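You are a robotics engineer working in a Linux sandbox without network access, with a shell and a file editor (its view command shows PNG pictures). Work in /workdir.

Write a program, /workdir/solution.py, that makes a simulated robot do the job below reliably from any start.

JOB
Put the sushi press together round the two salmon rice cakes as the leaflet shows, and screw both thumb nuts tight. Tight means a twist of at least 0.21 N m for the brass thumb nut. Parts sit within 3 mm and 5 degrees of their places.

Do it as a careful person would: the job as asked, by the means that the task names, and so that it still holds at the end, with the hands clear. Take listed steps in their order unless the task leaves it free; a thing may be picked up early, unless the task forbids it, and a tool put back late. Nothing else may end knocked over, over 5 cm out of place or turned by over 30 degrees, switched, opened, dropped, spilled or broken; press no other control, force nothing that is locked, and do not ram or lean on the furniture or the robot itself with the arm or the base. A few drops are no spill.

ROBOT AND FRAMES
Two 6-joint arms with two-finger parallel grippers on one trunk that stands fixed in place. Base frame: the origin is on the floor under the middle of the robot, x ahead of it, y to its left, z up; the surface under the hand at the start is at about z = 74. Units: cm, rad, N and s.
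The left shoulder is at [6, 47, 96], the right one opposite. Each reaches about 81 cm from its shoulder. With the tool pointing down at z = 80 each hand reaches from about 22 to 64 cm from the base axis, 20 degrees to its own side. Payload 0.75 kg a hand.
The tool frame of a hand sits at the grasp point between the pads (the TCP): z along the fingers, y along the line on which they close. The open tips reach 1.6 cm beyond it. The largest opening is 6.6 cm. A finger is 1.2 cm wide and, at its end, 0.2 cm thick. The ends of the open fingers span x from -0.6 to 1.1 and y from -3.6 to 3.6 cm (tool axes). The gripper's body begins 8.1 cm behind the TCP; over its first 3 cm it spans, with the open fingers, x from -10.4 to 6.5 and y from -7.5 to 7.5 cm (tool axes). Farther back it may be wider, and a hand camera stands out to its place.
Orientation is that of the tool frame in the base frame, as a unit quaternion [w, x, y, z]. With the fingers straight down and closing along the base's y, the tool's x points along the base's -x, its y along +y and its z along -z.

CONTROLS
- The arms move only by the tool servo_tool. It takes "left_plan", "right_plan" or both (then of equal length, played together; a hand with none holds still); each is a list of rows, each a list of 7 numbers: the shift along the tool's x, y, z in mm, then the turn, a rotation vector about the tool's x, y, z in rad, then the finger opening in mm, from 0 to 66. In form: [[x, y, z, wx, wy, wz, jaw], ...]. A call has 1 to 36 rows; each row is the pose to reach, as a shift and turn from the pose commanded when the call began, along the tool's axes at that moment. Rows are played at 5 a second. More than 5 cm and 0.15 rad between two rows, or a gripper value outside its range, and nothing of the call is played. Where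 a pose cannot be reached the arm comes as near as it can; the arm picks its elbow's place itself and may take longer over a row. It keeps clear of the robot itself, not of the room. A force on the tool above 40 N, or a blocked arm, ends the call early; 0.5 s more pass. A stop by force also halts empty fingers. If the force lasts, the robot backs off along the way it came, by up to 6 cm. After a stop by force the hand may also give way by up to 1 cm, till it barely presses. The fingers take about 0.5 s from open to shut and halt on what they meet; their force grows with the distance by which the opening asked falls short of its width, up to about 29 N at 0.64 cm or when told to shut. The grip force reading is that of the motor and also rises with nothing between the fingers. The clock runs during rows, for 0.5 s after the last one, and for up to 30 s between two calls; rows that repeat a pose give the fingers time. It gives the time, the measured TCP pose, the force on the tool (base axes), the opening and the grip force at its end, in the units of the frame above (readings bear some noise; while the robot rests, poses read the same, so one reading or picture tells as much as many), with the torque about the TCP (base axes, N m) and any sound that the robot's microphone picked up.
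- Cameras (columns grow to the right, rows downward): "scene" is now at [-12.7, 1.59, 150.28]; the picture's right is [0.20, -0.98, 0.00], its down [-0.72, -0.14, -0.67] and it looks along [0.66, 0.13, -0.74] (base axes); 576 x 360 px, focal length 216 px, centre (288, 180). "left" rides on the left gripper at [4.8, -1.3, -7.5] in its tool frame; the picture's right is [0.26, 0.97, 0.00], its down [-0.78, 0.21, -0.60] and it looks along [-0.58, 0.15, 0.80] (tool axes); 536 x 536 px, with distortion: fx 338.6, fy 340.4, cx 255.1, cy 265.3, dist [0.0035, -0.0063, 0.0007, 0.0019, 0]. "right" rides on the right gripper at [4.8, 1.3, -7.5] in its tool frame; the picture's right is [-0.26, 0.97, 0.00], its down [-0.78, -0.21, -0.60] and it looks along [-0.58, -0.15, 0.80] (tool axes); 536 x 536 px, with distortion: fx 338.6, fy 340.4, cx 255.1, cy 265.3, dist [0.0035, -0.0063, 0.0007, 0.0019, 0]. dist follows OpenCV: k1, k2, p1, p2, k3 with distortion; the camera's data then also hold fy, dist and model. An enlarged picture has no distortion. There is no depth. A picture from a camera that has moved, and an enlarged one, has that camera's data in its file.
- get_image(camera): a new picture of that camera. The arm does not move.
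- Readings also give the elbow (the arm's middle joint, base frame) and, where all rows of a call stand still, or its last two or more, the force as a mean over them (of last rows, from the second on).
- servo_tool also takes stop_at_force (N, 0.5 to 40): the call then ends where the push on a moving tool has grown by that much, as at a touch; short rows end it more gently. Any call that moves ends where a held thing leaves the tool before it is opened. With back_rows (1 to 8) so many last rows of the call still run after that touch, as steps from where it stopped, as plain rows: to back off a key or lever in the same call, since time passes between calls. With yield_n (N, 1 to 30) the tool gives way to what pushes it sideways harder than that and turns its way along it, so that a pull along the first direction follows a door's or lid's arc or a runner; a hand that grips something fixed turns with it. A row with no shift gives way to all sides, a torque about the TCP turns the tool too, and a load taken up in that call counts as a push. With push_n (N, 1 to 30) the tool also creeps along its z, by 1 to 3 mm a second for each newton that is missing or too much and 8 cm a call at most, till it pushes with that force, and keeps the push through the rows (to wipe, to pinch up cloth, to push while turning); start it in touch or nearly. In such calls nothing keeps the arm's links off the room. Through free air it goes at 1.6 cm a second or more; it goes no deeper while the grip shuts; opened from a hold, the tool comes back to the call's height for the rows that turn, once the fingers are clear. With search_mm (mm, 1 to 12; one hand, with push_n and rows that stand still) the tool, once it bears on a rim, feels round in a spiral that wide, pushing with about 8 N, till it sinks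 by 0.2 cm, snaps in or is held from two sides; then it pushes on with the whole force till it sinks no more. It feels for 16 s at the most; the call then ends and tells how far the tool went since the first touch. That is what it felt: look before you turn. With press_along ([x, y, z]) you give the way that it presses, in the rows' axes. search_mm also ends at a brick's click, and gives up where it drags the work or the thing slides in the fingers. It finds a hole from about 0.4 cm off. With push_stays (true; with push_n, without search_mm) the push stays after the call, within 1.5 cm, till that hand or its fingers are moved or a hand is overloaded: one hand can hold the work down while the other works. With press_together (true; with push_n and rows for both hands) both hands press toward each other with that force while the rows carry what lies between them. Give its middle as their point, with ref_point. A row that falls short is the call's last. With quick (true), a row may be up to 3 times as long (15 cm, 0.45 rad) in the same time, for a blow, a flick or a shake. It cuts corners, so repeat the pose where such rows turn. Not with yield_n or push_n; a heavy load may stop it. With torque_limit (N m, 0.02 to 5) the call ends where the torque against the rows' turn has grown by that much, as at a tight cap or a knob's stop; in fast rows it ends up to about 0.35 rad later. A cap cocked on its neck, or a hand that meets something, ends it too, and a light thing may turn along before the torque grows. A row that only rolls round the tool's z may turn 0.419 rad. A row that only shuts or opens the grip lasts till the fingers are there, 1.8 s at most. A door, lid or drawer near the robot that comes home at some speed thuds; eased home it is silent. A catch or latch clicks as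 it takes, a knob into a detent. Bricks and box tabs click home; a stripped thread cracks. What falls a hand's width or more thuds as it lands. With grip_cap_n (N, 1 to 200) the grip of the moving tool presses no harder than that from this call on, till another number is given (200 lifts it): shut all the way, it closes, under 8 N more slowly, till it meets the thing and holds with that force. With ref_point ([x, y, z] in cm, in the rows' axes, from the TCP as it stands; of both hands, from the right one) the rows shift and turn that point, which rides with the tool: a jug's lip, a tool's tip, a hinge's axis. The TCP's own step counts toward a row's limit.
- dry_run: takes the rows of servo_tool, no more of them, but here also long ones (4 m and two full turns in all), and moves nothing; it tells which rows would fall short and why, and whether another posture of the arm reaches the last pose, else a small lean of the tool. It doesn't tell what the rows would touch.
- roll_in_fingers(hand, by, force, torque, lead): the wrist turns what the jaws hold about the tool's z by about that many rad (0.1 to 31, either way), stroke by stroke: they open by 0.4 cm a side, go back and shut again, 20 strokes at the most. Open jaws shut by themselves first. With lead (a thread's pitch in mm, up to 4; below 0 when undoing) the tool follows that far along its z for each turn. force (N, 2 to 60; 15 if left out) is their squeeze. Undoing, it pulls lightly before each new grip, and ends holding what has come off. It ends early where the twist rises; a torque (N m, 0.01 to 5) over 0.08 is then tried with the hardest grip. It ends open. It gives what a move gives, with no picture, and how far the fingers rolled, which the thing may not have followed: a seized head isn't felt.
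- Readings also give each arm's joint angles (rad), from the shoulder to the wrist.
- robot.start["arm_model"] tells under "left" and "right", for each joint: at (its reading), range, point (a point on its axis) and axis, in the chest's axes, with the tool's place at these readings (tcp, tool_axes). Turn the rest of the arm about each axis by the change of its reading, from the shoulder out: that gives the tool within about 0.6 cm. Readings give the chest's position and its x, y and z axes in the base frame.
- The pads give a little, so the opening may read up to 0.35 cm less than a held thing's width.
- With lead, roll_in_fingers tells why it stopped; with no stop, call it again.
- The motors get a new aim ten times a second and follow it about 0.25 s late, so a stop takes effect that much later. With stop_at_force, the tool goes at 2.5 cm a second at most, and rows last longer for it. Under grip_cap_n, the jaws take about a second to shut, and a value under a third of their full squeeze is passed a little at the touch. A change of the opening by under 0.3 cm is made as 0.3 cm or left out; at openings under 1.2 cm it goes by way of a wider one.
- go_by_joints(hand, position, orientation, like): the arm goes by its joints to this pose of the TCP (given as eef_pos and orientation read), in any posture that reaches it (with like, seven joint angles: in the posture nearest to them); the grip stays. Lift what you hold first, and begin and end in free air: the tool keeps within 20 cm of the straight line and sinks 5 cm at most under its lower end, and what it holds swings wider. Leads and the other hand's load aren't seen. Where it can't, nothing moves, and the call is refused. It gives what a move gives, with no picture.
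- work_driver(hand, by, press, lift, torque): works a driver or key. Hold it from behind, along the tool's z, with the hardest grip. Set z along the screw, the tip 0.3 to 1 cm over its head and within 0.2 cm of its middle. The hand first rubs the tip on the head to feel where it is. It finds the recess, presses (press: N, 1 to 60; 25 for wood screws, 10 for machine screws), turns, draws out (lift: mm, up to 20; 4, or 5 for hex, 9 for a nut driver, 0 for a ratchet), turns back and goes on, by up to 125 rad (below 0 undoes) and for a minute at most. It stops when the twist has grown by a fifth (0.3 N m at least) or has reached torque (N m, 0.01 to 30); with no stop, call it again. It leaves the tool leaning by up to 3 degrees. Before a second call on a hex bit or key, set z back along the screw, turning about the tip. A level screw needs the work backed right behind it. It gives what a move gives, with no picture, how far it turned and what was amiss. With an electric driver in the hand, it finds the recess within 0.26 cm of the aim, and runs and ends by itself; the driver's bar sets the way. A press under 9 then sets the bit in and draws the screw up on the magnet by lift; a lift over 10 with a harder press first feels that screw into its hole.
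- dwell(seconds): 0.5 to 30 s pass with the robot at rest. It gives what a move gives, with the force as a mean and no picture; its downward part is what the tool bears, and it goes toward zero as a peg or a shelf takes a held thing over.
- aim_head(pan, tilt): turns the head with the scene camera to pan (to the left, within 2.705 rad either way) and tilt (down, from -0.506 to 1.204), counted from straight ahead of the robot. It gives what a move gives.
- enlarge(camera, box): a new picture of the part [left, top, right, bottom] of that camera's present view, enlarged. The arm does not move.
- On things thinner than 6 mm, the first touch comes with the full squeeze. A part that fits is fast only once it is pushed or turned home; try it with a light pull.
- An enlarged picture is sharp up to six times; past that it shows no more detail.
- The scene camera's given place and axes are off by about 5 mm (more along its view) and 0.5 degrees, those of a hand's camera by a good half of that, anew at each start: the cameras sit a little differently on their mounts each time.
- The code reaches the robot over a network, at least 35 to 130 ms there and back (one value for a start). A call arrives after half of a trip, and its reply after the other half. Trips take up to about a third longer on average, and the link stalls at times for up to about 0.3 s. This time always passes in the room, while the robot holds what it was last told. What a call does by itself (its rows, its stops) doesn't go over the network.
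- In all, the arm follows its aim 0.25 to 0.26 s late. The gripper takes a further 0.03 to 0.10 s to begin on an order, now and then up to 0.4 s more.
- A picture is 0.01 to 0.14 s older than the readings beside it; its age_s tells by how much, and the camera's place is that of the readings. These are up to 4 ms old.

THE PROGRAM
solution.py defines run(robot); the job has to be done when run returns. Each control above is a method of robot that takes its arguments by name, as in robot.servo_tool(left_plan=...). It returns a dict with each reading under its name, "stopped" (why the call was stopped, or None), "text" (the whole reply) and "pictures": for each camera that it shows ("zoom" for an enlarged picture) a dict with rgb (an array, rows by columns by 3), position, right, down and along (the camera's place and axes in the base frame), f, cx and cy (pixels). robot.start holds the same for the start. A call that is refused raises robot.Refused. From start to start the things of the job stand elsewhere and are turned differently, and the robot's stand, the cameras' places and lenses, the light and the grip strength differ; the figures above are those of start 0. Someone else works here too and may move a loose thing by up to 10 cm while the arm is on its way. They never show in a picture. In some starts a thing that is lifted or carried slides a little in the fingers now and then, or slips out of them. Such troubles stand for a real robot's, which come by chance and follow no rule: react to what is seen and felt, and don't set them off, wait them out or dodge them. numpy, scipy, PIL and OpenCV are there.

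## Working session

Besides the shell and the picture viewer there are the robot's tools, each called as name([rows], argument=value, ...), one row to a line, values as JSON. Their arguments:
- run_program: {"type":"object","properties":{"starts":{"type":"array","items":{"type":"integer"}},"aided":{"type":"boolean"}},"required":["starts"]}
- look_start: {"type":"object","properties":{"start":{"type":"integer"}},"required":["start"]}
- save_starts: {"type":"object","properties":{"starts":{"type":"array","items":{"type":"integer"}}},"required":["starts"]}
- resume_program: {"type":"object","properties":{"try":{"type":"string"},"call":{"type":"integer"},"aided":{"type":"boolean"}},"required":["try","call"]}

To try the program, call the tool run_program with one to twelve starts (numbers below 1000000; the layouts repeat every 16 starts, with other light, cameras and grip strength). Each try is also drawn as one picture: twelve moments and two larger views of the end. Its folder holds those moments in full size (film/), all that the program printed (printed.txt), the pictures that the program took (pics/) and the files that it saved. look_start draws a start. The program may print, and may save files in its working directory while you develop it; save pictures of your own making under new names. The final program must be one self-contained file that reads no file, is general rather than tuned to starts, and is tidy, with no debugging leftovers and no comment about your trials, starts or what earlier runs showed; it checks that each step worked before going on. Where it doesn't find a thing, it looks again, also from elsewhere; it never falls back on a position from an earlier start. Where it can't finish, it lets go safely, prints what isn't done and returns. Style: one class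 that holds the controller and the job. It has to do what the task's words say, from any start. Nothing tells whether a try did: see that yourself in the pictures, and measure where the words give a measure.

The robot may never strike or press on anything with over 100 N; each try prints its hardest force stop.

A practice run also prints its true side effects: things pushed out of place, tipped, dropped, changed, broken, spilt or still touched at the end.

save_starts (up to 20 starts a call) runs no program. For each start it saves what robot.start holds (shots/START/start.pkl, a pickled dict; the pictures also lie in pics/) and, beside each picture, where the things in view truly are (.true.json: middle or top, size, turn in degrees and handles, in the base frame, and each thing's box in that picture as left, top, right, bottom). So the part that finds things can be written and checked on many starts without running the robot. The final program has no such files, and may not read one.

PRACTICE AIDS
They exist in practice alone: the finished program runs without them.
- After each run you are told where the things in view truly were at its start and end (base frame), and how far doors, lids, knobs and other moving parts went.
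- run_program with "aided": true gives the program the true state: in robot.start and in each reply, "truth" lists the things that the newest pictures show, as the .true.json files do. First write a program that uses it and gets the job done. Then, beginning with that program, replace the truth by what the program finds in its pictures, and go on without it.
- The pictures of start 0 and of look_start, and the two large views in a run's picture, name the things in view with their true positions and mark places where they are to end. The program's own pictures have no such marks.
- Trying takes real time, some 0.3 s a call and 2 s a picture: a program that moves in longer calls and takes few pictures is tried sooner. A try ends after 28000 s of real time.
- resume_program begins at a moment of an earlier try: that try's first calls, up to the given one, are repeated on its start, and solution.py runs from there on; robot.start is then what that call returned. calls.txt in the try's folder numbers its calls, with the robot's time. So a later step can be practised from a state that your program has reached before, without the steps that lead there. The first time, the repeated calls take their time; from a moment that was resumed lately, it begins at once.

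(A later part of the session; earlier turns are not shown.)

```bash
cd /workdir; cat dev/p5_plan.py; cat dev/t_band.py
```

```text
from p4_arm import *  # DEV
# ---------------------------------------------------------------- planning

PAD, TURNING_PAD = np.array([0.37, 0, 1.25]), np.array([0.26, 0, 1.25])
LOOK_BACK, POST_OPENING = 9.0, 4.0


def new_seat(name, x, y, z, yaw, top, drop=0.0):
    """Where a part belongs on the base, the level at which it first meets something, and how far it is left to drop."""
    return Record(name=name, local=pose((x, y, z), turn(Z * yaw)), entry=top - z, drop=drop, costs=None)


BOARD_TOP = GROOVE_FLOOR + LONG_HEIGHT
SEATS = ([new_seat("long board", 0, y, GROOVE_FLOOR, 0, BASE_TOP) for y in (GROOVE_Y, -GROOVE_Y)]
         + [new_seat("cake", x, 0, BASE_TOP, 0, BOARD_TOP, 0.15) for x in (-LEAF_X, LEAF_X)]
         + [new_seat("short board", x, 0, BASE_TOP, np.pi / 2, BOARD_TOP, 1.25) for x in (0, SLOT_X, -SLOT_X)]
         + [new_seat("block", x, 0, BASE_TOP + CAKE_HEIGHT, 0, BOARD_TOP, 0.3) for x in (-LEAF_X, LEAF_X)]
         + [new_seat("bar", 0, 0, POST_SHOULDER, 0, STUD_TOP)]
         + [new_seat("nut", x, 0, NUT_SEAT + THREAD_LENGTH, 0, STUD_TOP, 0.25) for x in (POST_X, -POST_X)])
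# How far a seated part may shift along and turn about its own axes.
PLAY = {"long board": (0.08, 0.04, 0.04, 0.05, 0.004, 0.004), "cake": (0.12, 0.12, 0.05, 0.01, 0.01, 0.03),
        "short board": (0.05, 0.08, 0.1, 0.02, 0.02, 0.015), "block": (0.08, 0.08, 0.1, 0.02, 0.02, 0.02),
        "bar": (0.05, 0.05, 0.05, 0.01, 0.005, 0.005), "nut": (0.04, 0.04, 0.1, 0.01, 0.01, 0.001)}


def tool_pose(point, heading, tilt=0.0, pad=PAD):
    """The tool with its pads at the point, closing across the heading and leaning back from it by tilt."""
    R = turn(Z * heading) @ turn(-Y * tilt) @ np.diag([-1.0, 1, -1])
    return pose(point - R @ pad, R)


def parked(arm):
    return tool_pose(np.array([26, 52 * arm.side, 101]), 0)


def is_parked(arm):
    return length(difference(parked(arm), tool_of(arm))[:3]) < 5


def new_grips(width, spots, headings, tilts, tilt_cost=1.0, pad=PAD):
    """Ways to hold a thing, in its own frame. A spot is (along the heading, height, cost)."""
    return [Record(T=tool_pose(np.array([along * np.cos(heading), along * np.sin(heading), height]), heading, tilt, pad),
                   width=width, cost=cost + tilt_cost * (tilt / 0.45) ** 2)
            for along, height, cost in spots for heading in headings for tilt in tilts]


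def headings(count):
    return np.arange(count) * 2 * np.pi / count


TILTS = np.arange(-0.3, 0.8, 0.1)
GRIPS = {
    "long board": new_grips(BOARD_THICKNESS, [(0, 1.85, 0), (-2.2, 3.1, 0.6), (2.2, 3.1, 0.8)], headings(2), TILTS),
    "short board": new_grips(BOARD_THICKNESS, [(0, 3.2, 0), (-1.4, 3.2, 0.6), (-2.8, 3.2, 2), (-4.8, 3.5, 20)],
                             headings(2), TILTS),
    "cake": new_grips(CAKE_SIDE, [(0, 1.7, 0), (0.5, 1.9, 0.5)], headings(4), TILTS),
    "block": new_grips(2 * KNOB_RADIUS, [(0, 2.3, 0)], headings(12), TILTS[3:]),
    "bar": new_grips(BAR_WIDTH, [(0, 0.8, 0), (-1.5, 0.8, 1)], headings(2), TILTS),
    "nut": new_grips(2 * NUT_RADIUS, [(0, 0.9, 0)], headings(24), np.arange(0, 0.95, 0.1), 0.5),
}
# Where else a fallen part can be pinched: the width, the point, and the line on which the fingers close.
PINCHES = {
    "long board": [(width, (side * x, 0, 3.9), X) for width, x in ((1.72, 7.92), (5.1, 3.2)) for side in (-1, 1)]
                  + [(BOARD_THICKNESS, (0, 0, 1.2), Y)] + [(LONG_HEIGHT, (x, 0, LONG_HEIGHT / 2), Z) for x in (-3.2, 3.2)],
    "short board": [(width, (x, y, 0.58), X) for width, x in ((1.52, -4.61), (5.09, 0), (1.52, 4.61)) for y in (-0.24, 0.24)]
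                   + [(SHORT_HEIGHT, (x, y, SHORT_HEIGHT / 2), Z) for x in (-4.61, 0, 4.61) for y in (-0.24, 0.24)],
    "cake": [(CAKE_SIDE, (0, 0, 1.6), line) for line in (X, Y)],
    "block": [(width, (0, 0, z), line) for width, z in ((2 * KNOB_RADIUS, 2.5), (5.0, 0.6)) for line in (X, Y)],
    "bar": [(BAR_HEIGHT, (0, y, BAR_HEIGHT / 2), Z) for y in (-0.5, 0.5)],
    "nut": [(2 * NUT_RADIUS, (0, 0, 0.95), turn(Z * yaw) @ X) for yaw in headings(12)[:6]] + [(NUT_HEIGHT, (0, 0, 0.8), Z)],
}
TURNING_GRIPS = new_grips(2 * NUT_RADIUS, [(0, 0.8, 0)], headings(24), [0.0], pad=TURNING_PAD)
POST_GRIPS = new_grips(2 * POST_RADIUS, [(0, 5.5, 0)], headings(24), np.arange(0.4, 0.85, 0.1), 0.3)


def grips_for(seat):
    return TURNING_GRIPS if seat.name == "nut" else GRIPS[seat.name]


@lru_cache
def gripper_bulk(opening):
    return bulk(gripper_things(np.eye(4), opening))


@lru_cache
def pinching_grips(name):
    """Ways to hold a fallen part from any side."""
    grips, fixed = [], bulk([new_thing(name, np.eye(4))])
    for (width, point, line), side, tilt in product(PINCHES[name], (1, -1), headings(64)):
        across = unit(np.cross(line, X if line[2] else Z))
        pinch = pose(point, np.c_[across, side * line, np.cross(across, side * line)])
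        T = pinch @ tool_pose(np.zeros(3), 0, tilt, PAD + 0.2 * Z)
        if gap_between(gripper_bulk(width + 0.5), T, fixed, 0.3, False) > 0.12:
            grips.append(Record(T=T, width=width, cost=0.5))
    return grips


GRIPPER_CORNERS = gripper_bulk(3.0).points[ConvexHull(gripper_bulk(3.0).points).vertices]


def tightness(gap, wanted):
    """A cost for passing closer than wanted; infinite for touching."""
    return np.where(gap < 0.1, np.inf, 4 * np.maximum(0, 1 - gap / wanted) ** 2)


def room_costs(tools):
    return tightness(gap_to_room(*(tools[:, axis, :3] @ GRIPPER_CORNERS.T + tools[:, axis, 3:] for axis in (0, 2))), 0.3)


def holding_costs(arm, grips, poses, headroom):
    """For each pose of a thing (rows) and each grip on it (columns), the cost to the arm."""
    poses = np.asarray(poses)
    return np.array([strain(arm, poses @ grip.T, headroom) + room_costs(poses @ grip.T)
                     for grip in grips]).reshape(len(grips), len(poses)).T


def grip_costs(grips):
    return np.array([grip.cost for grip in grips])


def repeat_costs(arm, thing, grips):
    """A cost for each grip that is much like one that the arm has already tried at this place."""
    tools = thing.T @ np.array([grip.T for grip in grips])
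    return sum(2.0 * (np.linalg.norm((tools - T) * [5, 5, 5, 1], axis=(1, 2)) < 2.5) for T in arm.tried)


def best_opening(width, T, fixed, backs=(0, 1, 2.5, 4)):
    """The opening that leaves the fingers most room at T and on their way there, and that room."""
    rooms = {opening: min(gap_between(gripper_bulk(opening), T @ pose(-Z * back), fixed, 1.0, False) for back in backs)
             for opening in np.minimum(width + np.array([1.8, 1.2, 0.8, 0.5]), FULL_OPENING)}
    return max(rooms.items(), key=lambda entry: entry[1] + 0.1 * entry[0] * (entry[1] > 0.25))


def best_way(arms, thing, goals, extra, grips, others, headroom, drop=0.0):
    """The cheapest arm, grip and goal for moving a thing, or None. extra is a cost for each goal."""
    fixed, around, best = bulk(others), bulk(others + [thing]), Record(cost=np.inf)
    for arm in arms:
        taking = holding_costs(arm, grips, [thing.T], 3.0)[0] + grip_costs(grips) + repeat_costs(arm, thing, grips)
        usable = [grip for grip, cost in zip(grips, taking) if cost < np.inf]
        table = taking[taking < np.inf] + holding_costs(arm, usable, goals, headroom) + np.reshape(extra, (-1, 1))
        for grip, costs in sorted(zip(usable, table.T), key=lambda entry: entry[1].min()):
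            if costs.min() >= best.cost:
                break
            opening, room = best_opening(grip.width, thing.T @ grip.T, around)
            for g in np.argsort(costs)[:20]:
                cost, T = costs[g] + tightness(room, 0.9), shifted(goals[g] @ grip.T, Z * drop)
                if cost >= best.cost:
                    break
                cost += tightness(gap_between(gripper_bulk(grip.width + 0.5), T, fixed, 0.7, False), 0.7)
                if cost < best.cost:
                    best = Record(cost=cost, arm=arm, grip=grip, opening=opening, goal=goals[g], thing=thing)
    return best if best.cost < np.inf else None


def free_spots(name, tilt, others, yaws):
    """Poses on the table that leave room round a thing."""
    rest, room = resting_pose(name, tilt), 4.0
    fixed, body = bulk(others), bulk([new_thing(name, np.eye(4))])
    spots = [flat_pose(x, y, yaw, 0) @ rest for x in np.arange(28, 60, 4.0) for y in np.arange(-48, 57, 4.0) for yaw in yaws]
    return [T for T in spots if np.all(carry(T, body.points)[:, :2] > (TABLE_FRONT + 3, -46))
            and gap_between(body, T, fixed, room, False) >= room]


def seat_costs(seat):
    """The cost of each grip (columns) in each of a seat's like poses (rows), with the earlier parts in place."""
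    if seat.costs is None:
        earlier = SEATS[:[other is seat for other in SEATS].index(True)]
        fixed = bulk([new_thing("base", np.eye(4))] + [new_thing(other.name, other.local) for other in earlier])
        grips = grips_for(seat)
        eased = gripper_bulk(grips[0].width + 0.5)
        releases = [shifted(T, Z * seat.drop) for T in like_poses(MODELS[seat.name], seat.local)]
        seat.costs = np.array([[grip.cost + tightness(gap_between(eased, T @ grip.T, fixed, 0.7, False), 0.7) for grip in grips]
                               for T in releases])
    return seat.costs


def onward_costs(arms, seat, station, spots):
    """For each spot, the least cost of taking a part from there to its seat, at once or by way of a nearer spot."""
    grips, goals, costs = grips_for(seat), like_poses(MODELS[seat.name], station @ seat.local), []
    for arm in arms:
        seating = (holding_costs(arm, grips, goals, seat.entry + 2.5) + seat_costs(seat)).min(axis=0)
        costs += [(holding_costs(arm, grips, spots, 3.0) + seating).min(axis=1),
                  holding_costs(arm, GRIPS[seat.name], spots, 3.0).min(axis=1) + seating.min() + 12]
    return np.min(costs, axis=0)


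def release_tilts(name):
    """The tilts at which a part may be let go on the table: its rests, and those from which it falls to a better one."""
    return RESTS[name] + {"block": (40,), "bar": (40,), "long board": (130,)}.get(name, ())


def raising_costs(arms, name, tilt, spots):
    """For each spot, the least cost of taking a part that lies there and setting it down nearer to upright."""
    rests = [T for lower in release_tilts(name) if lower < tilt - 40 for T in like_poses(MODELS[name], resting_pose(name, lower))]
    costs = []
    for arm in arms:
        raised = [flat_pose(44, 26 * arm.side, yaw, 0) @ T for yaw in headings(12) for T in rests]
        leaving = holding_costs(arm, pinching_grips(name), raised, 3.0).min(axis=0)
        grips = [grip for grip, cost in zip(pinching_grips(name), leaving) if cost < np.inf]
        costs.append((holding_costs(arm, grips, spots, 3.0) + leaving[leaving < np.inf] / 2).min(axis=1, initial=np.inf))
    return np.min(costs, axis=0)


def way_to_table(arms, part, seat, station, others, keep_clear=()):
    """The best way to a free spot from which a part can go on to the seat, or be turned further. None if there is none."""
    name, now, ends = part.name, np.degrees(tilt_of(part.T)), []
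    for tilt in release_tilts(name):
        if -110 < tilt - now < 35:
            yaws = headings(12) if tilt else np.arange(0, part.model.symmetry or 0.1, np.pi / 4)
            spots = free_spots(name, tilt, others + list(keep_clear), yaws)
            onward = tilt / 6 + np.array([0.03 * length(T[:3, 3] - part.T[:3, 3]) + 0.15 * max(0, 38 - T[0, 3]) for T in spots])
            if tilt == 0:
                onward += onward_costs(arms, seat, station, spots)
            elif tilt in RESTS[name]:
                onward += raising_costs(arms, name, tilt, spots)
            ends += [(T, min(onward[i], 60)) for i in np.argsort(onward)[:300] for T in like_poses(part.model, spots[i])]
    grips = GRIPS[name] + (pinching_grips(name) if now > 15 else [])
    return best_way(arms, part, *zip(*ends), grips, others, 3.0) if ends else None


def way_to_drag(arms, part, others):
    """The best way to draw a part into the open with the shut fingertips, or None. Its grip is 1 cm above the part."""
    body, fixed, middle, ends = bulk([part]), bulk(others), middle_of(part), []
    above = middle + Z * (11 - 10 * min(first_hit(middle + 10 * Z, middle[None], [part])[0][0], 1))
    grips = [Record(T=inverse(part.T) @ tool_pose(above, heading, tilt, (TIP_X, 0, TIP_Z)), width=0.0, cost=50 + 2 * tilt)
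             for heading in headings(12) for tilt in np.arange(0, 1.05, 0.2)]
    for shift in (distance * turn(Z * heading) @ X for distance in (5, 8) for heading in headings(16)):
        gaps = [gap_between(body, pose(shift * share), fixed, 3.5, False) for share in np.linspace(0, 1, 8)]
        if min(gaps) > min(gaps[0], 0.3) - 0.15 and body.points[:, 0].min() + shift[0] > TABLE_FRONT + 2:
            ends.append((shifted(part.T, shift), -4 * gaps[-1]))
    return best_way(arms, part, *zip(*ends), grips, others, 3.0) if ends and part.name != "cake" else None


def station_costs(arms, stations, seats, parts):
    """How hard it is to fill the seats with the base at each of these poses.

    The later seats have to be within reach with 1 cm to spare. They count less than the next one while the base can
    still be slid for them, which the bar prevents.
    """
    total = 0
    for seat in seats:
        usable = np.flatnonzero(np.isfinite(seat_costs(seat)[0]))
        grips, side = [grips_for(seat)[k] for k in usable], sum(part.T[1, 3] for part in parts if part.name == seat.name)
        handover, costs = {"cake": 30, "bar": 0, "nut": 0}.get(seat.name, 5), []
        for arm in arms:
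            goals = stations @ seat.local
            goals[:, :2, 3] += unit(goals[:, :2, 3] - arm.shoulder[:2]) * (seat is not seats[0])
            seating = holding_costs(arm, grips, goals, seat.entry + 2.5) + seat_costs(seat)[0, usable]
            costs.append(seating.min(axis=1) + handover * (side * arm.side < 0))
        total = total + np.minimum(np.min(costs, axis=0), 100 if seat is seats[0] or seats[0].name == "bar" else 18)
    return total


def plate_gaps(path, thing):
    """How near the base's plate is to a thing at each pose of a path."""
    local = (carry(thing.T, thing.model.skin) - path[:, None, :3, 3]) @ path[:, :3, :3]
    return np.max(np.abs(local[..., :2]) - MODELS["base"].high[:2], axis=2).min(axis=1)


def slide_to(start, station, others):
    """The cheapest way to slide the base to the station: its path, and the parts that have to be moved first."""
    whole, slides = difference(station, start), []
    for across, swing in ((0.5, 0.5), (0, 0), (1, 1), (1, 0), (0, 1)):
        halfway = nudged(start, whole * [0.5, across, 0, 0, 0, swing])
        path = np.array([start] + line_of_poses([start, halfway, station], 1.0, 0.05))
        gaps = [plate_gaps(path, thing) for thing in others]
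        blockers = [thing for thing, gap in zip(others, gaps) if gap[-1] < 1.8 or gap.min() < min(1.2, gap[0] - 0.3)]
        cost = sum(np.inf if thing.name in ("cake", *BYSTANDERS) else 6 for thing in blockers)
        slides.append(Record(path=list(path), blockers=blockers, cost=cost))
    return min(slides, key=lambda slide: slide.cost)


def post_hold(arm, base, path, others):
    """The best grip, in the base's frame, by which the arm can lead the post on its side along the path, or None."""
    post = max((pose(X * x) for x in (POST_X, -POST_X)), key=lambda T: arm.side * (base.T @ T)[1, 3])
    costs = holding_costs(arm, POST_GRIPS, [T @ post for T in path], 1.0).max(axis=0) + grip_costs(POST_GRIPS)
    checks = [(gripper_bulk(POST_OPENING), bulk(others + [base])), (gripper_bulk(2 * POST_RADIUS), bulk(others))]
    least, best = np.inf, None
    for k in np.argsort(costs):
        if costs[k] >= least:
            break
        hold = post @ POST_GRIPS[k].T
        cost = costs[k] + tightness(min(gap_between(gripper, base.T @ hold, fixed, 1.0) for gripper, fixed in checks), 1.0)
        if cost < least:
            least, best = cost, hold
    return best


def best_slide(arms, base, seats, loose, riders):
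    """The slide to a station where the hands reach the seats so much better that it is worth it, or None."""
    square = yaw_of(base.T) - wrap(yaw_of(base.T) + np.pi / 2, np.pi)
    stations = np.array([flat_pose(x, y, square + lean) for x in np.arange(32, 50, 2.0) for y in np.arange(-8, 15, 1.0)
                         for lean in np.arange(-0.6, 0.7, 0.2)])
    costs = station_costs(arms, stations, seats, loose) + 0.1 * np.linalg.norm(stations[:, :2, 3] - base.T[:2, 3], axis=1)
    least, best = station_costs(arms, base.T[None], seats, loose)[0] - 12, None
    immovable = [thing for thing in loose if thing.name in BYSTANDERS]
    for i in np.argsort(costs):
        if costs[i] >= least:
            break
        if (carry(stations[i], base.model.skin)[:, 0].min() > TABLE_FRONT + 2.5
                and all(plate_gaps(stations[i][None], thing)[0] > 1.8 for thing in immovable)):
            slide = slide_to(base.T, stations[i], loose)
            if costs[i] + slide.cost < least:
                least, best = costs[i] + slide.cost, slide
    if best is None:
        return None
    best.holds = [post_hold(arm, base, best.path, without(loose, *best.blockers) + riders) for arm in arms]
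    return best if all(hold is not None for hold in best.holds) else None


def route(arm, end, mover, fixed, margin):
    """Waypoints for the tool: up, across by the joints, and down. It crosses level and low if it can, else on a slope."""
    start, best = tool_of(arm), (-np.inf, None)
    lower, higher = sorted([start[2, 3], end[2, 3]])
    for level in [*np.arange(higher, max(higher + 1, 106), 2.0), *np.arange(higher - 3, lower - 3, -3.0)]:
        up, down = (within_reach(arm, shifted(T, Z * max(0, level - T[2, 3]))) for T in (start, end))
        postures = [posture_for(arm, up, arm.q), posture_for(arm, down)]
        if any(q is None for q in postures):
            continue
        count = 2 + int(max(length(difference(up, down)[:3]) / 5, np.abs(postures[1] - postures[0]).max() / 0.19))
        across = [tool_of(arm, q) for q in np.linspace(*postures, count)]
        gap = min(gap_between(mover, T, fixed, margin) for T in line_of_poses(across, 2.0))
        best = max(best, (gap, across), key=lambda entry: entry[0])
        if gap >= margin:
            break
    return [*best[1], end] if best[0] > 0.3 else []


def watching_poses(arm, target):
    """Tool poses from which the arm's camera sees the target above its fingers."""
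    sight = unit([-0.22, 0, 0.975])
    for azimuth, tilt in product(np.radians([45, 60, 75, 90, 105, 120]), (0.5, 0.7, 0.9)):
        yield tool_pose(target, arm.side * -azimuth, tilt, arm.mount[:3, 3] + 33 * sight)


def information(view, part, things):
    """How much the part's edges in a view would tell about its pose."""
    edges = visible_edges(view, [part], things, 1.0)
    gain = pixel_gain(edges, [part], freedom([part], middle_of(part), None), edges.normal)[edges.outline]
    return gain.T @ gain
import sys,glob,pickle,os
from p6_job import *
np.set_printoptions(linewidth=200,precision=1,suppress=True)
for run in sorted(sum((glob.glob(f'/workdir/runs/{r}*') for r in sys.argv[1:]),[])):
    st=pickle.load(open(run+'/start.pkl','rb')); steps=pickle.load(open(run+'/steps.pkl','rb')); out=os.path.basename(run)[4:]
    for h in HANDS:
        arm=new_arm(st,h); S=[s for s in steps if s[1]==h]; R={(j,d):[] for j in (0,1,2) for d in (1,-1)}
        for a,b in zip(S,S[1:]):
            if not(b[3] and b[2]==1): continue
            mid,half=friction_band(arm,b[6]); dq=b[6]-a[6]
            for j in (0,1,2):
                if abs(dq[j])>0.003: d=int(np.sign(dq[j])); R[j,d].append(1000*(b[7][j]-(mid[j]-d*half[j])))
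        lat=np.array([length(s[5][:2]) for s in S if s[3] and s[2]==1 and s[4][2]<-0.05])
        out+=f' | {h[0]} '+' '.join(f'{np.median(v):5.1f}' if len(v)>2 else '    -' for v in R.values())+f' lat {10*np.percentile(lat,[50,90,99])}'
    print(out)
```

```bash
cd /workdir; cat dev/p3_find.py; cat dev/nt.sh dev/res.sh; grep -n "Trouble" runs/045_start632/printed.txt | head -20
```

```text
from p2_see import *  # DEV
# ---------------------------------------------------------------- finding things

WANTED = {"leaflet": 1, "base": 1, "bar": 1, "cake": 2, "platter": 1, "block": 2, "long board": 2, "short board": 3, "nut": 2}
BYSTANDERS = ("leaflet", "platter")
PLATTER_TOP = 0.8
# The parts in the leaflet's order, each with the tilts (degrees about its x axis) at which it can lie still.
RESTS = {"long board": (0, 90, 180), "cake": (0, 90, 180), "short board": (0, 90, 180), "block": (0, 90, 118, 180),
         "bar": (0, 90), "nut": (0, 90, 180)}


def resting_pose(name, tilt=0, level=0.0, pitch=0):
    """The pose of a tilted thing with its middle over the origin and its lowest point this high above the table."""
    shape, R = MODELS[name], turn(Y * np.radians(pitch)) @ turn(X * np.radians(tilt))
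    middle = R @ shape.middle
    return pose((-middle[0], -middle[1], TABLE_Z + level - np.min(shape.skin @ R[2])), R)


def silhouette(view, things, corner=(0, 0), size=None):
    """The material that the things show in each pixel of a window, and -1 elsewhere."""
    picture, solids = np.full(tuple(view.size if size is None else size)[::-1], -1, np.int16), []
    for thing in things:
        nearer = thing.T[:3, 2] * np.sign((view.camera.T[:3, 3] - middle_of(thing)) @ thing.T[:3, 2])
        for solid in thing.model.solids:
            corners = carry(thing.T, solid.corners)
            solids.append((np.max(corners @ nearer), corners, solid.material))
    for _, corners, material in sorted(solids, key=lambda solid: solid[0]):
        outline = cv2.convexHull(np.rint((project(view, corners)[0] - corner) * 16).astype(np.int32))
        cv2.fillConvexPoly(picture, outline, int(material), cv2.LINE_8, 4)
    return picture


def on_work_area(points):
    return (points[..., 0] > TABLE_FRONT) & (points[..., 0] < TABLE_BACK - 5) & (np.abs(points[..., 1]) < TABLE_SIDE)


def reduced(view, factor):
    odds = view.odds[:, factor // 2::factor, factor // 2::factor]
    return Record(camera=view.camera, focal=view.focal / factor, centre=(view.centre - factor // 2) / factor,
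                  size=np.array(odds.shape[:0:-1]), odds=odds)


def likely_places(view, name, rests, known, count, most_cells=40):
    """Poses of a thing, resting in one of the given ways, whose silhouettes suit the colours that known things leave over.

    The printed leaflet and the table's surroundings may show any colour, so they count neither for nor against a pose.
    Of the leaflet itself, only the foot shows against the table.
    """
    shape, margin = MODELS[name], 200
    view = reduced(view, 1 + int(shape.reach / 8))
    colours = [m for m in dict.fromkeys(shape.materials) if m < STEEL]
    ground = on_level(view, np.dstack(np.meshgrid(*map(np.arange, view.size))), TABLE_Z)
    surroundings = np.any(np.abs(ground[..., :2]) > (TABLE_BACK, TABLE_SIDE), axis=-1)
    covered = np.where(surroundings, PAPER, silhouette(view, known))
    spare = {m: view.odds[m] * (1 - cv2.dilate(np.uint8(np.isin(covered, (m, PAPER))), np.ones((3, 3), np.uint8)))
             for m in colours}
    seeds = np.argwhere(spare[CHERRY if CHERRY in colours else colours[0]] > 0.6)[:, ::-1]
    inner = {m: np.pad(np.maximum(spare[m], np.float32(0.4) * (covered >= 0)), margin) for m in colours}
    outer, cell, places = np.pad(sum(spare.values()), margin), max(8.0, 0.8 * shape.reach), []
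    for rest in rests:
        level = carry(rest, shape.middle)[2]
        spots = on_level(view, seeds, TABLE_Z if name == "leaflet" else level)
        cells, sizes = np.unique(np.rint(spots[on_work_area(spots), :2] / cell), axis=0, return_counts=True)
        yaws = np.arange(0, (shape.symmetry if abs(rest[2, 2]) > 0.99 else 2 * np.pi) + 1e-3, min(0.2, 0.9 / shape.reach))
        for x, y in cells[[i for i in np.argsort(-sizes)[:most_cells] if sizes[i] > 8]] * cell:
            centre, depth = project(view, np.array([x, y, level]))
            half, slack = (int(size * view.focal[0] / max(depth, 1)) + 4 for size in (shape.reach, 0.55 * cell))
            corner = np.rint(centre).astype(int) - half
            left, top = corner - slack + margin
            window = np.s_[top:top + 2 * (half + slack) + 1, left:left + 2 * (half + slack) + 1]
            if min(left, top) < 0 or outer[window].shape != (2 * (half + slack) + 1,) * 2:
                continue
            for yaw in yaws:
                T = flat_pose(x, y, yaw, 0) @ rest
                drawn = silhouette(view, [new_thing(name, T)], corner, (2 * half + 1,) * 2)
                rim = np.float32(cv2.dilate(np.uint8(drawn >= 0), np.ones((7, 7), np.uint8)) & (drawn < 0))
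                score = sum(cv2.matchTemplate(inner[m][window], np.float32(drawn == m), cv2.TM_CCORR) for m in colours)
                score /= max(1, np.isin(drawn, colours).sum())
                score -= 0.5 * cv2.matchTemplate(outer[window], rim, cv2.TM_CCORR) / max(1, rim.sum())
                _, best, _, at = cv2.minMaxLoc(score)
                spot = on_level(view, centre + at - slack, level)
                if best > 0.3 and on_work_area(spot):
                    places.append((best, shifted(T, spot - (x, y, level))))
    chosen, fixed = [], bulk(known) if known else None
    for _, T in sorted(places, key=lambda place: -place[0]):
        if len(chosen) < count and all(mismatch(shape, T, other) > 1.5 for other in chosen) and can_lie(name, T, fixed, 0.9):
            chosen.append(T)
    return chosen


def like_poses(shape, T):
    """The poses in which a thing looks the same as at T."""
    return [T @ flat_pose(0, 0, yaw, 0) for yaw in np.arange(0, 6.2, shape.symmetry or np.pi / 12)]


def nearest_like(shape, goal, T):
    """Of the poses that look like the goal, the one nearest to T."""
    R = goal[:3, :3].T @ T[:3, :3]
    yaw = np.arctan2(R[1, 0] - R[0, 1], R[0, 0] + R[1, 1])
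    return goal @ flat_pose(0, 0, yaw - wrap(yaw, shape.symmetry) if shape.symmetry else yaw, 0)


def mismatch(shape, T, goal):
    """How far the farthest point of a thing at T is from where it would be at the goal."""
    return np.linalg.norm(carry(T, shape.skin) - carry(nearest_like(shape, goal, T), shape.skin), axis=1).max()


def colour_share(view, thing, known):
    """How well the pixels in which the thing should show suit its colours. Those that known things explain count less."""
    rows, columns = np.nonzero(silhouette(view, [thing])[::2, ::2] >= 0)
    pixels, eye = 2 * np.c_[columns, rows], view.camera.T[:3, 3]
    targets = eye + rays(view, pixels)
    (reach, material), (behind, background) = first_hit(eye, targets, [thing], 0.08), first_hit(eye, targets, known)
    coloured = np.isfinite(reach) & (material < STEEL)
    suits = np.minimum(1.5 * odds_at(view, material, pixels), np.where(background == material, 0.4, 1))
    return suits[coloured & (reach < behind)].sum() / max(np.sum(coloured & (reach < behind)), 0.35 * coloured.sum(), 1)


def can_lie(name, T, fixed, slack):
    """Tells whether a thing at T would touch the table or the fixed bulk, and be inside of neither."""
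    body, lifts = bulk([new_thing(name, T)]), (0, PLATTER_TOP / 2 * (name != "platter"))
    gap = 0 if fixed is None else min(gap_between(body, pose(Z * lift), fixed, 2) for lift in lifts)
    return -slack < gap < slack + PLATTER_TOP * (name == "cake")


def best_match(name, places, views, known, covariance, trusted=False):
    """Fits a thing to the views from each of the places. Gives the best one, whose .merit runs from 0 to 1."""
    tried, fixed = [new_thing(name, np.eye(4))], bulk(known) if known else None
    for T in places:
        thing = new_thing(name, T)
        fit(views, [thing], known + [thing], [freedom([thing], middle_of(thing), covariance)], (11, 8, 5, 3))
        if thing.seen > 10 and (can_lie(name, thing.T, fixed, 0.35) or (trusted and mismatch(thing.model, thing.T, T) < 0.9)):
            thing.merit = thing.support * colour_share(views[0], thing, known)
            tried.append(thing)
    DEBUG.append((name, [(round(float(t.merit), 2), round(np.degrees(tilt_of(t.T)))) for t in sorted(tried[1:], key=lambda t: -t.merit)[:4]]))  # DEV
    return max(tried, key=lambda thing: thing.merit)


def find(name, rests, views, known):
    """The likeliest thing of this kind besides the known ones. The first view is searched, and all are used for fitting."""
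    return best_match(name, likely_places(views[0], name, rests, known, 4 * len(rests)), views, known, on_table(1.0, 0.2))


def find_anyhow(name, views, known, hints):
    """Like find, for a part that may be at one of the hinted poses, or lie in any way on the table or on other things."""
    rests = [resting_pose(name, tilt) for tilt in RESTS.get(name, [0])] + [resting_pose(name, 0, PLATTER_TOP)] * (name == "cake")
    anyhow = covariance_of([0.7, 0.7, 0.4, 0.15, 0.15, 0.2])
    best = max(find(name, rests, views, known), best_match(name, hints, views, known, anyhow / 4, trusted=True),
               key=lambda thing: thing.merit)
    if best.merit > 0.75 or name not in RESTS:
        return best
    rests = [resting_pose(name, *way) for way in product(range(0, max(RESTS[name]) + 1, 30), (0.4, 2.2, 4.0, 5.5, 6.7, 9.1, 11.2),
                                                         (-20, 0, 20) if name.endswith("board") else [0])]
    askew = best_match(name, likely_places(views[0], name, rests, known, 30, 3), views, known, anyhow)
    return askew if askew.merit > best.merit + 0.05 else best


DEBUG = []  # DEV
#!/bin/bash
# nt.sh RUNDIRPREFIX [pattern]: notes without moves
cat /workdir/runs/$1*/notes.txt | grep -v "${2:-   mv\|>> lower\|>> take\|>> line_up\|^  }" | sed 's/ t=[0-9]* w=[0-9]*//; s/np.float64//g; s/  */ /g; s/\([0-9]\.[0-9][0-9]\)[0-9][0-9]*/\1/g' | cut -c1-190
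#!/bin/bash
# res.sh RUN N : solution.py resumes from snapshot N of RUN;  res.sh : plain dev run
if [ -z "$1" ]; then printf "import sys; sys.path.insert(0,'/workdir/dev')\nfrom devjob import run\n" > /workdir/solution.py
else printf "import sys; sys.path.insert(0,'/workdir/dev')\nimport devjob\ndef run(robot): devjob.resume('$1',$2)(robot)\n" > /workdir/solution.py; fi
1:Trouble: the cake does not go in.
2:Trouble: the nut is not where it was.
3:Trouble: the nut is upside down, and spins freely.
```

```bash
cd /workdir; dev/py dev/t_band.py 044 045 2>&1 | cut -c1-170; grep -n "steps" dev/devjob.py | head
```

```text
start472 | l   0.9  -0.6  -1.1   2.7   2.0   3.0 lat [0.8 1.6 2.8] | r   1.1  -1.4  -0.7   7.9   1.8   2.1 lat [1.2 2.2 3.2]
start600 | l   0.0  -1.3  -0.5   4.5   0.5   0.5 lat [0.9 1.6 2.8] | r  -0.8  -0.8  -0.1     -  -0.2  -0.8 lat [1.2 2.2 2.8]
start602 | l   1.3  -0.3  -0.4   1.0  -0.1  -0.4 lat [0.7 1.7 2.8] | r   0.5  -0.6   0.5   3.9   1.4   2.4 lat [0.9 2.1 2.9]
start612 | l   0.0   2.0  -0.5   1.0   3.4  -0.2 lat [0.8 1.4 1.9] | r  -1.1  -0.3   0.0   3.6   3.8   0.8 lat [0.9 1.8 2.6]
start613 | l   0.9  -0.7  -1.2   2.3   1.1   2.5 lat [0.7 1.9 2.5] | r   0.9  -1.3  -0.4   0.8   2.2   0.3 lat [0.9 2.1 3. ]
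start614 | l  -0.6  -0.5   0.2   3.1   1.9   0.9 lat [0.7 1.5 2.5] | r   0.7   0.6   0.3   4.5   1.6   2.3 lat [1.1 2.1 3.2]
start615 | l   0.1  -0.5  -0.3   2.0   1.7   1.3 lat [0.8 1.5 2.7] | r  -0.7  -1.0  -0.8   3.8   1.6   2.5 lat [1.1 2.1 3.1]
start616 | l  -0.5  -0.8  -0.2   2.3   1.3   1.5 lat [0.8 1.7 3. ] | r   0.6     -  -1.5     -   0.4   3.7 lat [0.9 2.1 3. ]
start617 | l   0.5  -0.8   0.2     -   2.0  -1.5 lat [0.8 1.3 2. ] | r   0.6  -1.3  -0.0   3.2   2.0   0.5 lat [0.9 1.6 2.2]
start618 | l   1.3  -1.7   0.4   3.3  -0.3   0.1 lat [0.6 1.5 2.6] | r   0.7  -1.4   0.1   0.9   2.3   2.2 lat [0.9 2.  2.6]
start619 | l   0.4  -1.4  -0.4   1.8   1.2  -0.4 lat [0.8 1.6 2.3] | r  -0.7   0.1   0.2   3.0   1.2  -1.2 lat [0.8 2.2 3.2]
start620 | l   1.2  -1.1  -1.3   1.4   1.7   1.2 lat [1.  1.8 2.7] | r   0.8  -0.1  -1.0   5.1   2.6   2.1 lat [1.3 3.  5.2]
start621 | l   1.0  -0.3  -0.1  -0.0   1.5   1.1 lat [0.8 1.8 2.5] | r  -0.2  -0.4   1.7   1.6  -0.5  -0.7 lat [1.  2.1 2.6]
start622 | l  -0.5   1.2  -0.1   0.3   0.5   2.2 lat [0.9 1.8 2.5] | r   0.6  -0.3   0.2   2.9   2.6   2.9 lat [0.8 1.7 3.2]
start623 | l  -1.6  -2.3  -1.3   3.7   2.1   0.1 lat [0.7 1.5 1.8] | r   0.7  -0.7   0.3   5.4   1.4   2.2 lat [1.  2.2 3.4]
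start624 | l  -0.1   0.2  -0.6   4.5   2.0  -0.3 lat [0.7 1.3 2.2] | r   0.7  -0.5   0.5  -0.7   1.5   0.8 lat [0.9 1.8 2.9]
start625 | l  -0.3  -1.6   0.1     -   0.6  -1.8 lat [0.7 1.5 2.3] | r   1.7  -0.5   0.6   5.2   3.2   0.4 lat [1.1 1.9 2.3]
start626 | l  -0.2  -0.5   0.2     -   1.6  -0.5 lat [0.7 1.5 2.5] | r   1.1   0.4  -0.0   1.6   2.4   0.7 lat [0.8 1.8 2.3]
start627 | l   0.9   0.1  -0.9     -   1.8   1.0 lat [0.7 1.4 2.2] | r   1.1  -1.2   1.3   3.3   0.5  -2.2 lat [0.9 1.6 2.5]
start628 | l   0.9   0.2  -0.4   1.0   0.2  -0.7 lat [0.6 1.4 2.3] | r   0.6  -0.3   0.4   2.1   2.0  -1.4 lat [1.  1.9 2.7]
start629 | l   1.4  -1.4   0.1   3.4   0.2   2.3 lat [0.8 1.4 2.7] | r   1.1   0.1   0.5     -   2.1   1.5 lat [0.8 1.9 3.1]
start630 | l   0.2  -0.2  -0.1   2.4   2.3  -0.4 lat [0.8 1.6 2.3] | r  -1.5   0.1   0.4   5.9   0.5   0.1 lat [1.2 2.  2.9]
start631 | l   1.2   0.6  -0.1     -   1.7  -0.9 lat [0.8 1.2 1.9] | r  -0.1  -0.6   1.0   3.3   0.9   2.4 lat [1.  2.  2.8]
start632 | l   0.6  -2.4   0.4   2.8   0.6   2.9 lat [0.6 1.5 2.3] | r   1.1  -1.4   0.7   9.8   0.8   0.1 lat [1.  2.7 6.6]
18:OWN=('rng','carries','drops','robot','odd','part','f','n','t0','rt','steps','tc','truth','last_fit','pics','out','feed','overview')
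28:        s.odd=set(); s.n=0; s.t0=time.time(); s.rt=0; s.steps=[]; s.tc=0; s.truth=None; s.pics=[]
66:            s.steps.append((s.n,a.name,len(p),wound,difference(p[-1],b),difference(tool_of(a),p[-1]),a.q.copy(),a.q-joints_for(a,a.command,a.q)[0],a.wrench))
131:        j.note('end'); pickle.dump(j.steps,open('steps.pkl','wb'))
```

```bash
cd /workdir; dev/nt.sh 045_start632 | tail -150 | head -130
```

```text
[1193] grip right 0.03
[1207] scan 14 ca0.00 ca0.00 lo0.00 []
[1207] >> search nut False
[1209] look r hand [0. 0. 0.] [0. 0. 0.] 
[1212] search nut 0.88 [ 75.35 -29.09 75.63] 179.15 [('nut', [(0.9, 180), (0.87, 0), (0.85, 90), (0.84, 90)]), ('nut', [(0.0, 0)]), ('nut', [(0.87, 180), (0.67, 0), (0.46, 90), (0.42, 90)]),
[1212] way nut None
[1212] relay ('right', (26.23), array([ 56.4 , -43.31, 75.46]))
[1212] >> put_down 
[1214] look r hand [ 0.18 -0.03 0.24] [ 0. -0. -0.] 
[1216] look r hand [ 0. 0.02 -0.09] [-0.1 -0.3 -0.1] nu0.7
[1218] look r hand [ 0.01 0. -0.01] [-0. -0. 0.] part [ 0.02 -0. 0. ] [ 0. -0. -0.] 0.63 38 obs [0. 0. 0.] [0. 0. 0.] nu0.6
[1222] grip right 2.85
[1223] grip right 2.85
[1225] look r hand [0. 0. 0.] [0. 0. 0.] part [ 0.03 -0. -0.02] [ 0. 1.2 -0. ] 0.36 25 obs [0. 0. 0.] [0. 0. 0.] nu0.4
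[1229] look r hand [-0.08 -0.13 0. ] [ 0.1 -0. 0.2] part [ 0.01 0.01 -0. ] [-0.2 0.1 -0.4] 0.44 39 obs [0. 0. 0.] [0. 0. 0.] nu0.4
[1231] look r hand [-0.01 -0.01 0. ] [-0. 0. -0.1] part [-0. 0. 0.] [-0.1 0. -0.1] 0.41 41 obs [0. 0. 0.] [0. 0. 0.] nu0.4
[1253] scan 15 ca0.00 ca0.00 lo0.00 nu0.60 []
[1253] way nut None
[1253] relay ('right', (5.51), array([ 52., -44., 74.]))
[1253] >> put_down 
[1255] look r hand [-0.39 0.17 0.27] [-0.4 -0.2 -0.1] 
[1257] look r hand [-0.03 -0.04 -0.01] [ 0.1 -0.2 -0. ] 
[1271] grip right 2.9
[1272] grip right 2.9
[1274] look r hand [ 0.06 0. -0. ] [-0. -0.1 -0. ] part [ 0.01 -0.45 0.38] [-0.5 0.2 0.6] 0.85 41 obs [-0.02 0. 0. ] [-0. 0. 0.] 
[1278] look r hand [ 0.07 0.16 -0.04] [0. 0. 0.] part [ 0.01 -0.03 0.15] [ 1. 0.7 -0.1] 0.9 42 obs [0. 0. 0.] [0. 0. 0.] 
[1300] scan 15 ca0.00 ca0.00 lo0.00 []
[1300] way nut ('right', (3.23), 0.0)
[1300] >> fit_part nut
[1302] look r hand [-0.12 0.18 0.13] [0.1 0.1 0. ] 
[1304] look r hand [-0.02 -0.01 0.04] [ 0. -0. -0.] 
[1309] grip right 2.7
[1310] grip right 2.7
[1312] look r hand [-0.01 -0.01 -0.01] [ 0. -0. 0.] part [-0.07 -0. -0.07] [ 0. 0.4 -0. ] 1.0 39 obs [0. 0. 0.] [0. 0. 0.] 
[1319] look r hand [0.38 0. 0.08] [-0.8 1. 0.1] part [ 0.06 -0.08 -0.35] [1.8 0.2 0.4] 0.88 64 obs [ 0.13 -0.04 0.08] [ 0.3 0.3 -0.4] 
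[1325] look r hand [-0.02 0.01 0.01] [ 0. 0. -0.1] part [-0.01 0. 0. ] [ 0.1 -0.1 0. ] 0.86 64 obs [0.05 0.04 0.02] [-0.1 -0. -0.1] 
[1331] look r hand [-0.01 -0.03 -0.01] [ 0.1 -0. -0. ] part [ 0.03 -0. -0.07] [ 0.2 -0.5 0. ] 0.86 64 obs [ 0.01 0. -0.01] [-0.1 -0. -0. ] 
[1331] sink 0.25 left -0.09 off 0.20 []
[1340] look r hand [0.03 0.01 0.03] [ 0.1 -0. 0.1] part [ 0.07 0. -1.12] [-0.2 -0.2 -0. ] 0.96 70 obs [-0.03 -0. 0.03] [ 0. 0.1 -0.1] 
[1340] seated [ 0.06 0.01 -0.35 -0.19 -0.18 -0. ] 0.95
[1348] scan 15 ca0.00 ca0.00 lo0.00 []
[1348] >> screw_down nut
[1354] look l hand [-0.24 -0.11 -0.08] [-0.1 -0.5 0.5] part [-0.01 -0.04 -0.13] [0. 0. 0.] 0.87 53 obs [ 0.11 -0.15 -0.23] [ 0.5 -0.3 0.5] 
[1358] look l hand [ 0.01 0. -0.04] [-0.1 -0. -0. ] part [-0.01 -0.02 -0. ] [ 0. 0. -0.] 0.77 53 obs [-0.01 -0.01 -0.05] [0.1 0. 0. ] 
[1358] nut 1.25 0.77 []
[1362] grip left 2.95
[1363] grip left 2.95
[1364] grip left 2.9
[1365] turn 2.06 2.9 -0.04
[1366] turn 1.78 2.9 -0.04
[1367] turn 1.51 2.9 -0.07
[1368] turn 1.25 2.9 -0.07
[1369] turn 0.97 2.9 -0.02
[1370] turn 0.70 2.9 -0.02
[1371] turn 0.43 2.9 -0.04
[1372] turn 0.17 2.9 -0.05
[1373] turn -0.09 2.9 -0.01
[1374] turn -0.36 2.9 -0.03
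[1375] turn -0.63 2.9 -0.07
[1376] turn -0.91 2.9 -0.05
[1377] turn -1.18 2.9 -0.07
[1378] turn -1.45 2.9 -0.05
[1379] turn -1.72 2.9 -0.05
[1380] turn -1.99 2.9 -0.06
[1381] turn -2.27 2.9 -0.03
[1382] turn -2.54 2.9 -0.03
[1383] turn -2.81 2.9 -0.07
[1384] TROUBLE the nut is upside down, and spins freely ['screw_down']
[1384] >> free_hand right
[1389] >> free_hand left
[1399] scan 15 ca0.00 ca0.00 lo0.00 nu0.76 []
[1399] way nut None
[1399] relay ('right', (19.52), array([ 44.69, -16.4 , 75.46]))
[1399] >> put_down 
[1401] look r hand [-0.07 -0. 0.06] [-0.1 -0.1 0.1] nu0.6 nu0.7
[1403] look r hand [-0.03 0.02 0.03] [-0. -0.1 -0. ] nu0.7
[1405] look r hand [-0.02 -0.03 0.02] [-0. 0. 0.] part [-0.02 0.02 -0. ] [ 0. -0. 0.3] 0.82 44 obs [-0.04 -0.03 0. ] [ 0. 0. -0.] pl0.7 nu0.7
[1409] grip right 2.85
[1410] grip right 2.85
[1412] look r hand [-0.04 0.04 0.02] [ 0.1 0. -0. ] part [ 0.01 -0.05 -0.02] [ 0.2 -0. -0. ] 0.82 17 obs [0.02 0. 0. ] [0. 0. 0.1] 
[1417] look r hand [-0.03 0.02 -0.34] [-0.1 -0.1 -0.4] part [ 0.06 -0.07 0.13] [-1. -2. -0.2] 0.91 53 obs [ 0. -0.03 0. ] [-0. -0. -0.] 
[1438] scan 15 ca0.00 ca0.00 lo0.00 nu0.82 lo0.84 []
[1438] way nut None
[1438] relay ('right', (5.49), array([ 44., -20., 74.]))
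[1438] >> put_down 
[1440] look r hand [ 0. -0.14 0.32] [-0.4 0.1 0.1] 
[1442] look r hand [-0.03 0. -0.05] [-0.1 -0.1 0. ] 
[1446] grip right 2.9
[1447] grip right 2.9
[1449] look r hand [0. 0. 0.] [0. 0. 0.] part [-0.02 0.01 -0. ] [-0. -0. 0.] 0.93 27 obs [ 0. -0.04 0. ] [-0. -0. 0.1] 
[1453] look r hand [ 0.02 0.07 -0.14] [-0.3 0.1 -0.3] part [0. 0.01 0.04] [-0.1 0.5 -0.3] 1.0 50 obs [0. 0. 0.] [0. 0. 0.] 
[1473] scan 15 ca0.00 ca0.00 lo0.00 []
[1473] way nut ('right', (3.18), 0.0)
[1473] >> fit_part nut
[1475] look r hand [ 0.01 0.08 -0.01] [0.1 0. 0.2] 
[1477] look r hand [ 0.03 -0.02 -0.08] [ 0. -0. -0.] 
[1482] grip right 2.7
[1483] grip right 2.7
[1485] look r hand [-0. -0.03 0.01] [ 0.1 0. -0. ] part [0.01 0.01 0.03] [ 0. -0.1 -0. ] 1.0 34 obs [ 0.01 -0.05 0. ] [-0. -0. 0.] 
[1491] look r hand [ 0.05 -0.02 0.25] [ 0.7 0.5 -0.1] part [-0.01 -0.02 0.03] [-0.6 1.3 0.1] 0.98 53 obs [0.24 0.06 0.16] [ 0.2 0.4 -0.6] 
[1496] look r hand [-0.01 0. -0.01] [ 0.1 0.1 -0.1] part [ 0. 0. -0.] [-0. 0. 0.] 0.98 50 obs [0.01 0.03 0.01] [ 0. 0. -0.1] 
[1502] look r hand [-0.05 0.01 -0.04] [0. 0. 0.] part [ 0.04 0.02 -0.07] [-0.1 0.2 0. ] 1.0 50 obs [ 0.06 0.02 -0.01] [ 0. -0. 0.1] 
[1502] sink 0.25 left -0.10 off 0.23 []
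[1511] look r hand [ 0.07 -0.03 0.05] [-0. -0.2 0.1] part [ 0.08 -0.02 0.04] [-0.7 0.3 -0. ] 0.89 122 obs [ 0.01 -0.03 -0. ] [-0. 0. 0.] 
[1511] seated [ 0.07 -0.03 0.04 -0.65 0.34 0. ] 0.89
[1519] scan 15 ca0.00 ca0.00 lo0.00 []
[1519] >> screw_down nut
[1525] look l hand [-0.28 -0.08 -0.17] [-0.2 -0.2 0.5] part [ 0. -0.03 -0.05] [ 0.1 0. -0. ] 0.84 113 obs [ 0.05 0.03 -0.11] [-0.2 -0.3 0.3] 
[1529] look l hand [-0.03 0.01 -0.01] [ 0. -0.1 0.1] part [-0. -0.01 0.01] [ 0.1 -0. -0. ] 0.82 98 obs [-0.01 -0.01 0. ] [-0. -0. 0.] 
[1529] nut -0.00 0.81 []
[1532] grip left 2.92
[1533] grip left 2.92
[1541] look l hand [-0.02 -0.01 -0. ] [-0. -0. -0.] part [-0.02 -0.02 -0.08] [0.1 0. 0. ] 0.81 94 obs [-0.02 -0.01 0.01] [-0.1 0. 0.1] 
[1541] nut 0.07 0.80 [0.04]
[1545] grip left 2.75
[1546] grip left 2.75
[1554] look l hand [-0.01 0.03 -0.01] [ 0. -0. -0.] part [-0.01 -0.01 -0.08] [0.1 0. 0. ] 0.81 94 obs [ 0. -0. 0.01] [ 0. -0. 0.] 
[1554] nut 0.15 0.80 [0.04 0.02]
[1558] grip left 2.75
[1559] grip left 2.75
[1567] look l hand [-0.01 -0.04 0.01] [-0.1 -0. 0.1] part [-0. -0.01 -0.08] [ 0.1 -0. 0. ] 0.81 93 obs [-0.01 -0.01 0.01] [-0. -0. 0.] 
[1567] nut 0.23 0.80 [0.04 0.02 0.04]
[1570] grip left 2.75
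[1571] grip left 2.75
[1579] look l hand [ 0.01 -0. -0.02] [-0. -0.1 0. ] part [ 0.01 -0.01 -0.09] [ 0. -0. -0.] 0.82 95 obs [0.01 0.01 0.02] [ 0.1 -0.1 -0. ] 
[1579] nut 0.32 0.82 [0.04 0.02 0.04 0.03]
[1581] grip left 2.75
[1582] grip left 2.75
[1590] look l hand [-0.02 0. 0.01] [ 0.1 -0. -0.1] part [-0.01 -0. -0.09] [0. 0. 0.] 0.79 94 obs [ 0. 0.01 -0.01] [-0. 0. 0.] 
[1590] nut 0.41 0.78 [0.04 0.02 0.04 0.03 0.02]
```

```bash
cd /workdir; dev/nt.sh 045_start632 | grep -v "look\|turn\|grip" | awk -F'[][]' '$2>=950 && $2<=1215' | cut -c1-170 | head -60; sed -n 55,70p dev/devjob.py
```

```text
[972] scan 15 ca0.00 ca0.00 lo0.00 lo0.84 []
[972] way nut ('left', (2.66), 0.0)
[972] >> fit_part nut
[1002] sink 0.25 left -0.07 off 0.11 []
[1011] seated [ 0.04 -0.03 0.02 0.15 0.12 0. ] 0.96
[1019] scan 15 ca0.00 ca0.00 lo0.00 []
[1019] >> screw_down nut
[1029] nut -0.02 0.82 []
[1043] nut 0.07 0.80 [-0.01]
[1053] nut 0.15 0.81 [-0.01 0.05]
[1066] nut 0.21 0.82 [-0.01 0.05 0.01]
[1078] nut 0.28 0.82 [-0.01 0.05 0.01 0.03]
[1089] nut 0.36 0.83 [-0.01 0.05 0.01 0.03 0.01]
[1103] nut 0.50 0.83 [-0.01 0.05 0.01 0.03 0.01 0.02]
[1114] nut 0.57 0.85 [-0.01 0.05 0.01 0.03 0.01 0.02 0.03]
[1126] nut 0.65 0.81 [-0.01 0.05 0.01 0.03 0.01 0.02 0.03 0.02]
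[1143] scan 15 ca0.00 ca0.00 lo0.00 []
[1143] way nut None
[1143] relay ('right', (8.51), array([ 56., -28., 74.]))
[1143] >> put_down 
[1149] TROUBLE the nut is not where it was ['fill', 'put_down', 'take', 'approach']
[1149] >> free_hand left
[1150] >> free_hand right
[1159] scan 14 ca0.00 ca0.00 lo0.00 []
[1159] >> search nut False
[1164] search nut 1.0 [ 75.47 -29.3 73.79] 0.25 [('nut', [(0.92, 0), (0.89, 90), (0.89, 180), (0.86, 90)]), ('nut', [(0.0, 0)]), ('nut', [(0.88, 180), (0.75, 0), (0.46, 9
[1164] way nut None
[1164] relay ('right', (41.75), array([ 69.81, -23.64, 73.79]))
[1164] >> put_down 
[1164] >> drag 
[1183] scan 14 ca0.00 ca0.00 lo0.00 []
[1183] >> search nut False
[1188] search nut 0.97 [ 75.19 -29.07 73.75] 1.07 [('nut', [(0.93, 0), (0.87, 180), (0.86, 90), (0.78, 90)]), ('nut', [(0.0, 0)]), ('nut', [(0.9, 180), (0.68, 0), (0.37, 
[1188] way nut None
[1188] relay ('right', (43.71), array([ 69.54, -23.41, 73.75]))
[1188] >> put_down 
[1188] >> drag 
[1207] scan 14 ca0.00 ca0.00 lo0.00 []
[1207] >> search nut False
[1212] search nut 0.88 [ 75.35 -29.09 75.63] 179.15 [('nut', [(0.9, 180), (0.87, 0), (0.85, 90), (0.84, 90)]), ('nut', [(0.0, 0)]), ('nut', [(0.87, 180), (0.67, 0), (0.46
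[1212] way nut None
[1212] relay ('right', (26.23), array([ 56.4 , -43.31, 75.46]))
[1212] >> put_down 
        th=thoroughly; s.note('>> search',name,th); pickle.dump((dumps(s.state()),[dict(rgb=v.rgb.astype(np.float16),focal=v.focal,centre=v.centre,size=v.size) for v in s.overview],s.truth),open(f'snap/search{s.n}.pkl','wb'))
        r=super().search(name,th)
        if not r: s.note('search failed',p3_find.DEBUG); p3_find.DEBUG.clear()
        return r
    def track_truth(s,truth):
        for t in truth:
            if t['tilt']>20 and (t['name'],round(t['tilt']/20)) not in s.odd: s.odd.add((t['name'],round(t['tilt']/20))); s.note('TILTED',t['name'],t['centre'],t['yaw'],t['tilt'])
    def follow(s,arms,paths,wound=False,**k):
        before=[tool_of(a) for a in arms]
        super().follow(arms,paths,wound,**k)
        for a,p,b in zip(arms,paths,before):
            s.steps.append((s.n,a.name,len(p),wound,difference(p[-1],b),difference(tool_of(a),p[-1]),a.q.copy(),a.q-joints_for(a,a.command,a.q)[0],a.wrench))
            if s.verbose: s.note('   mv',a.name[0],len(p),'want',difference(p[-1],b)[:3],'err',difference(tool_of(a),p[-1])[:3],np.degrees(difference(tool_of(a),p[-1])[3:]).round(1),'F',a.wrench[:3].round(0))
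    def overlay(s,tag):
        views,m,fr=s.last_fit
        ims=[dbg.overlay(v,None,m) for v in views]
```

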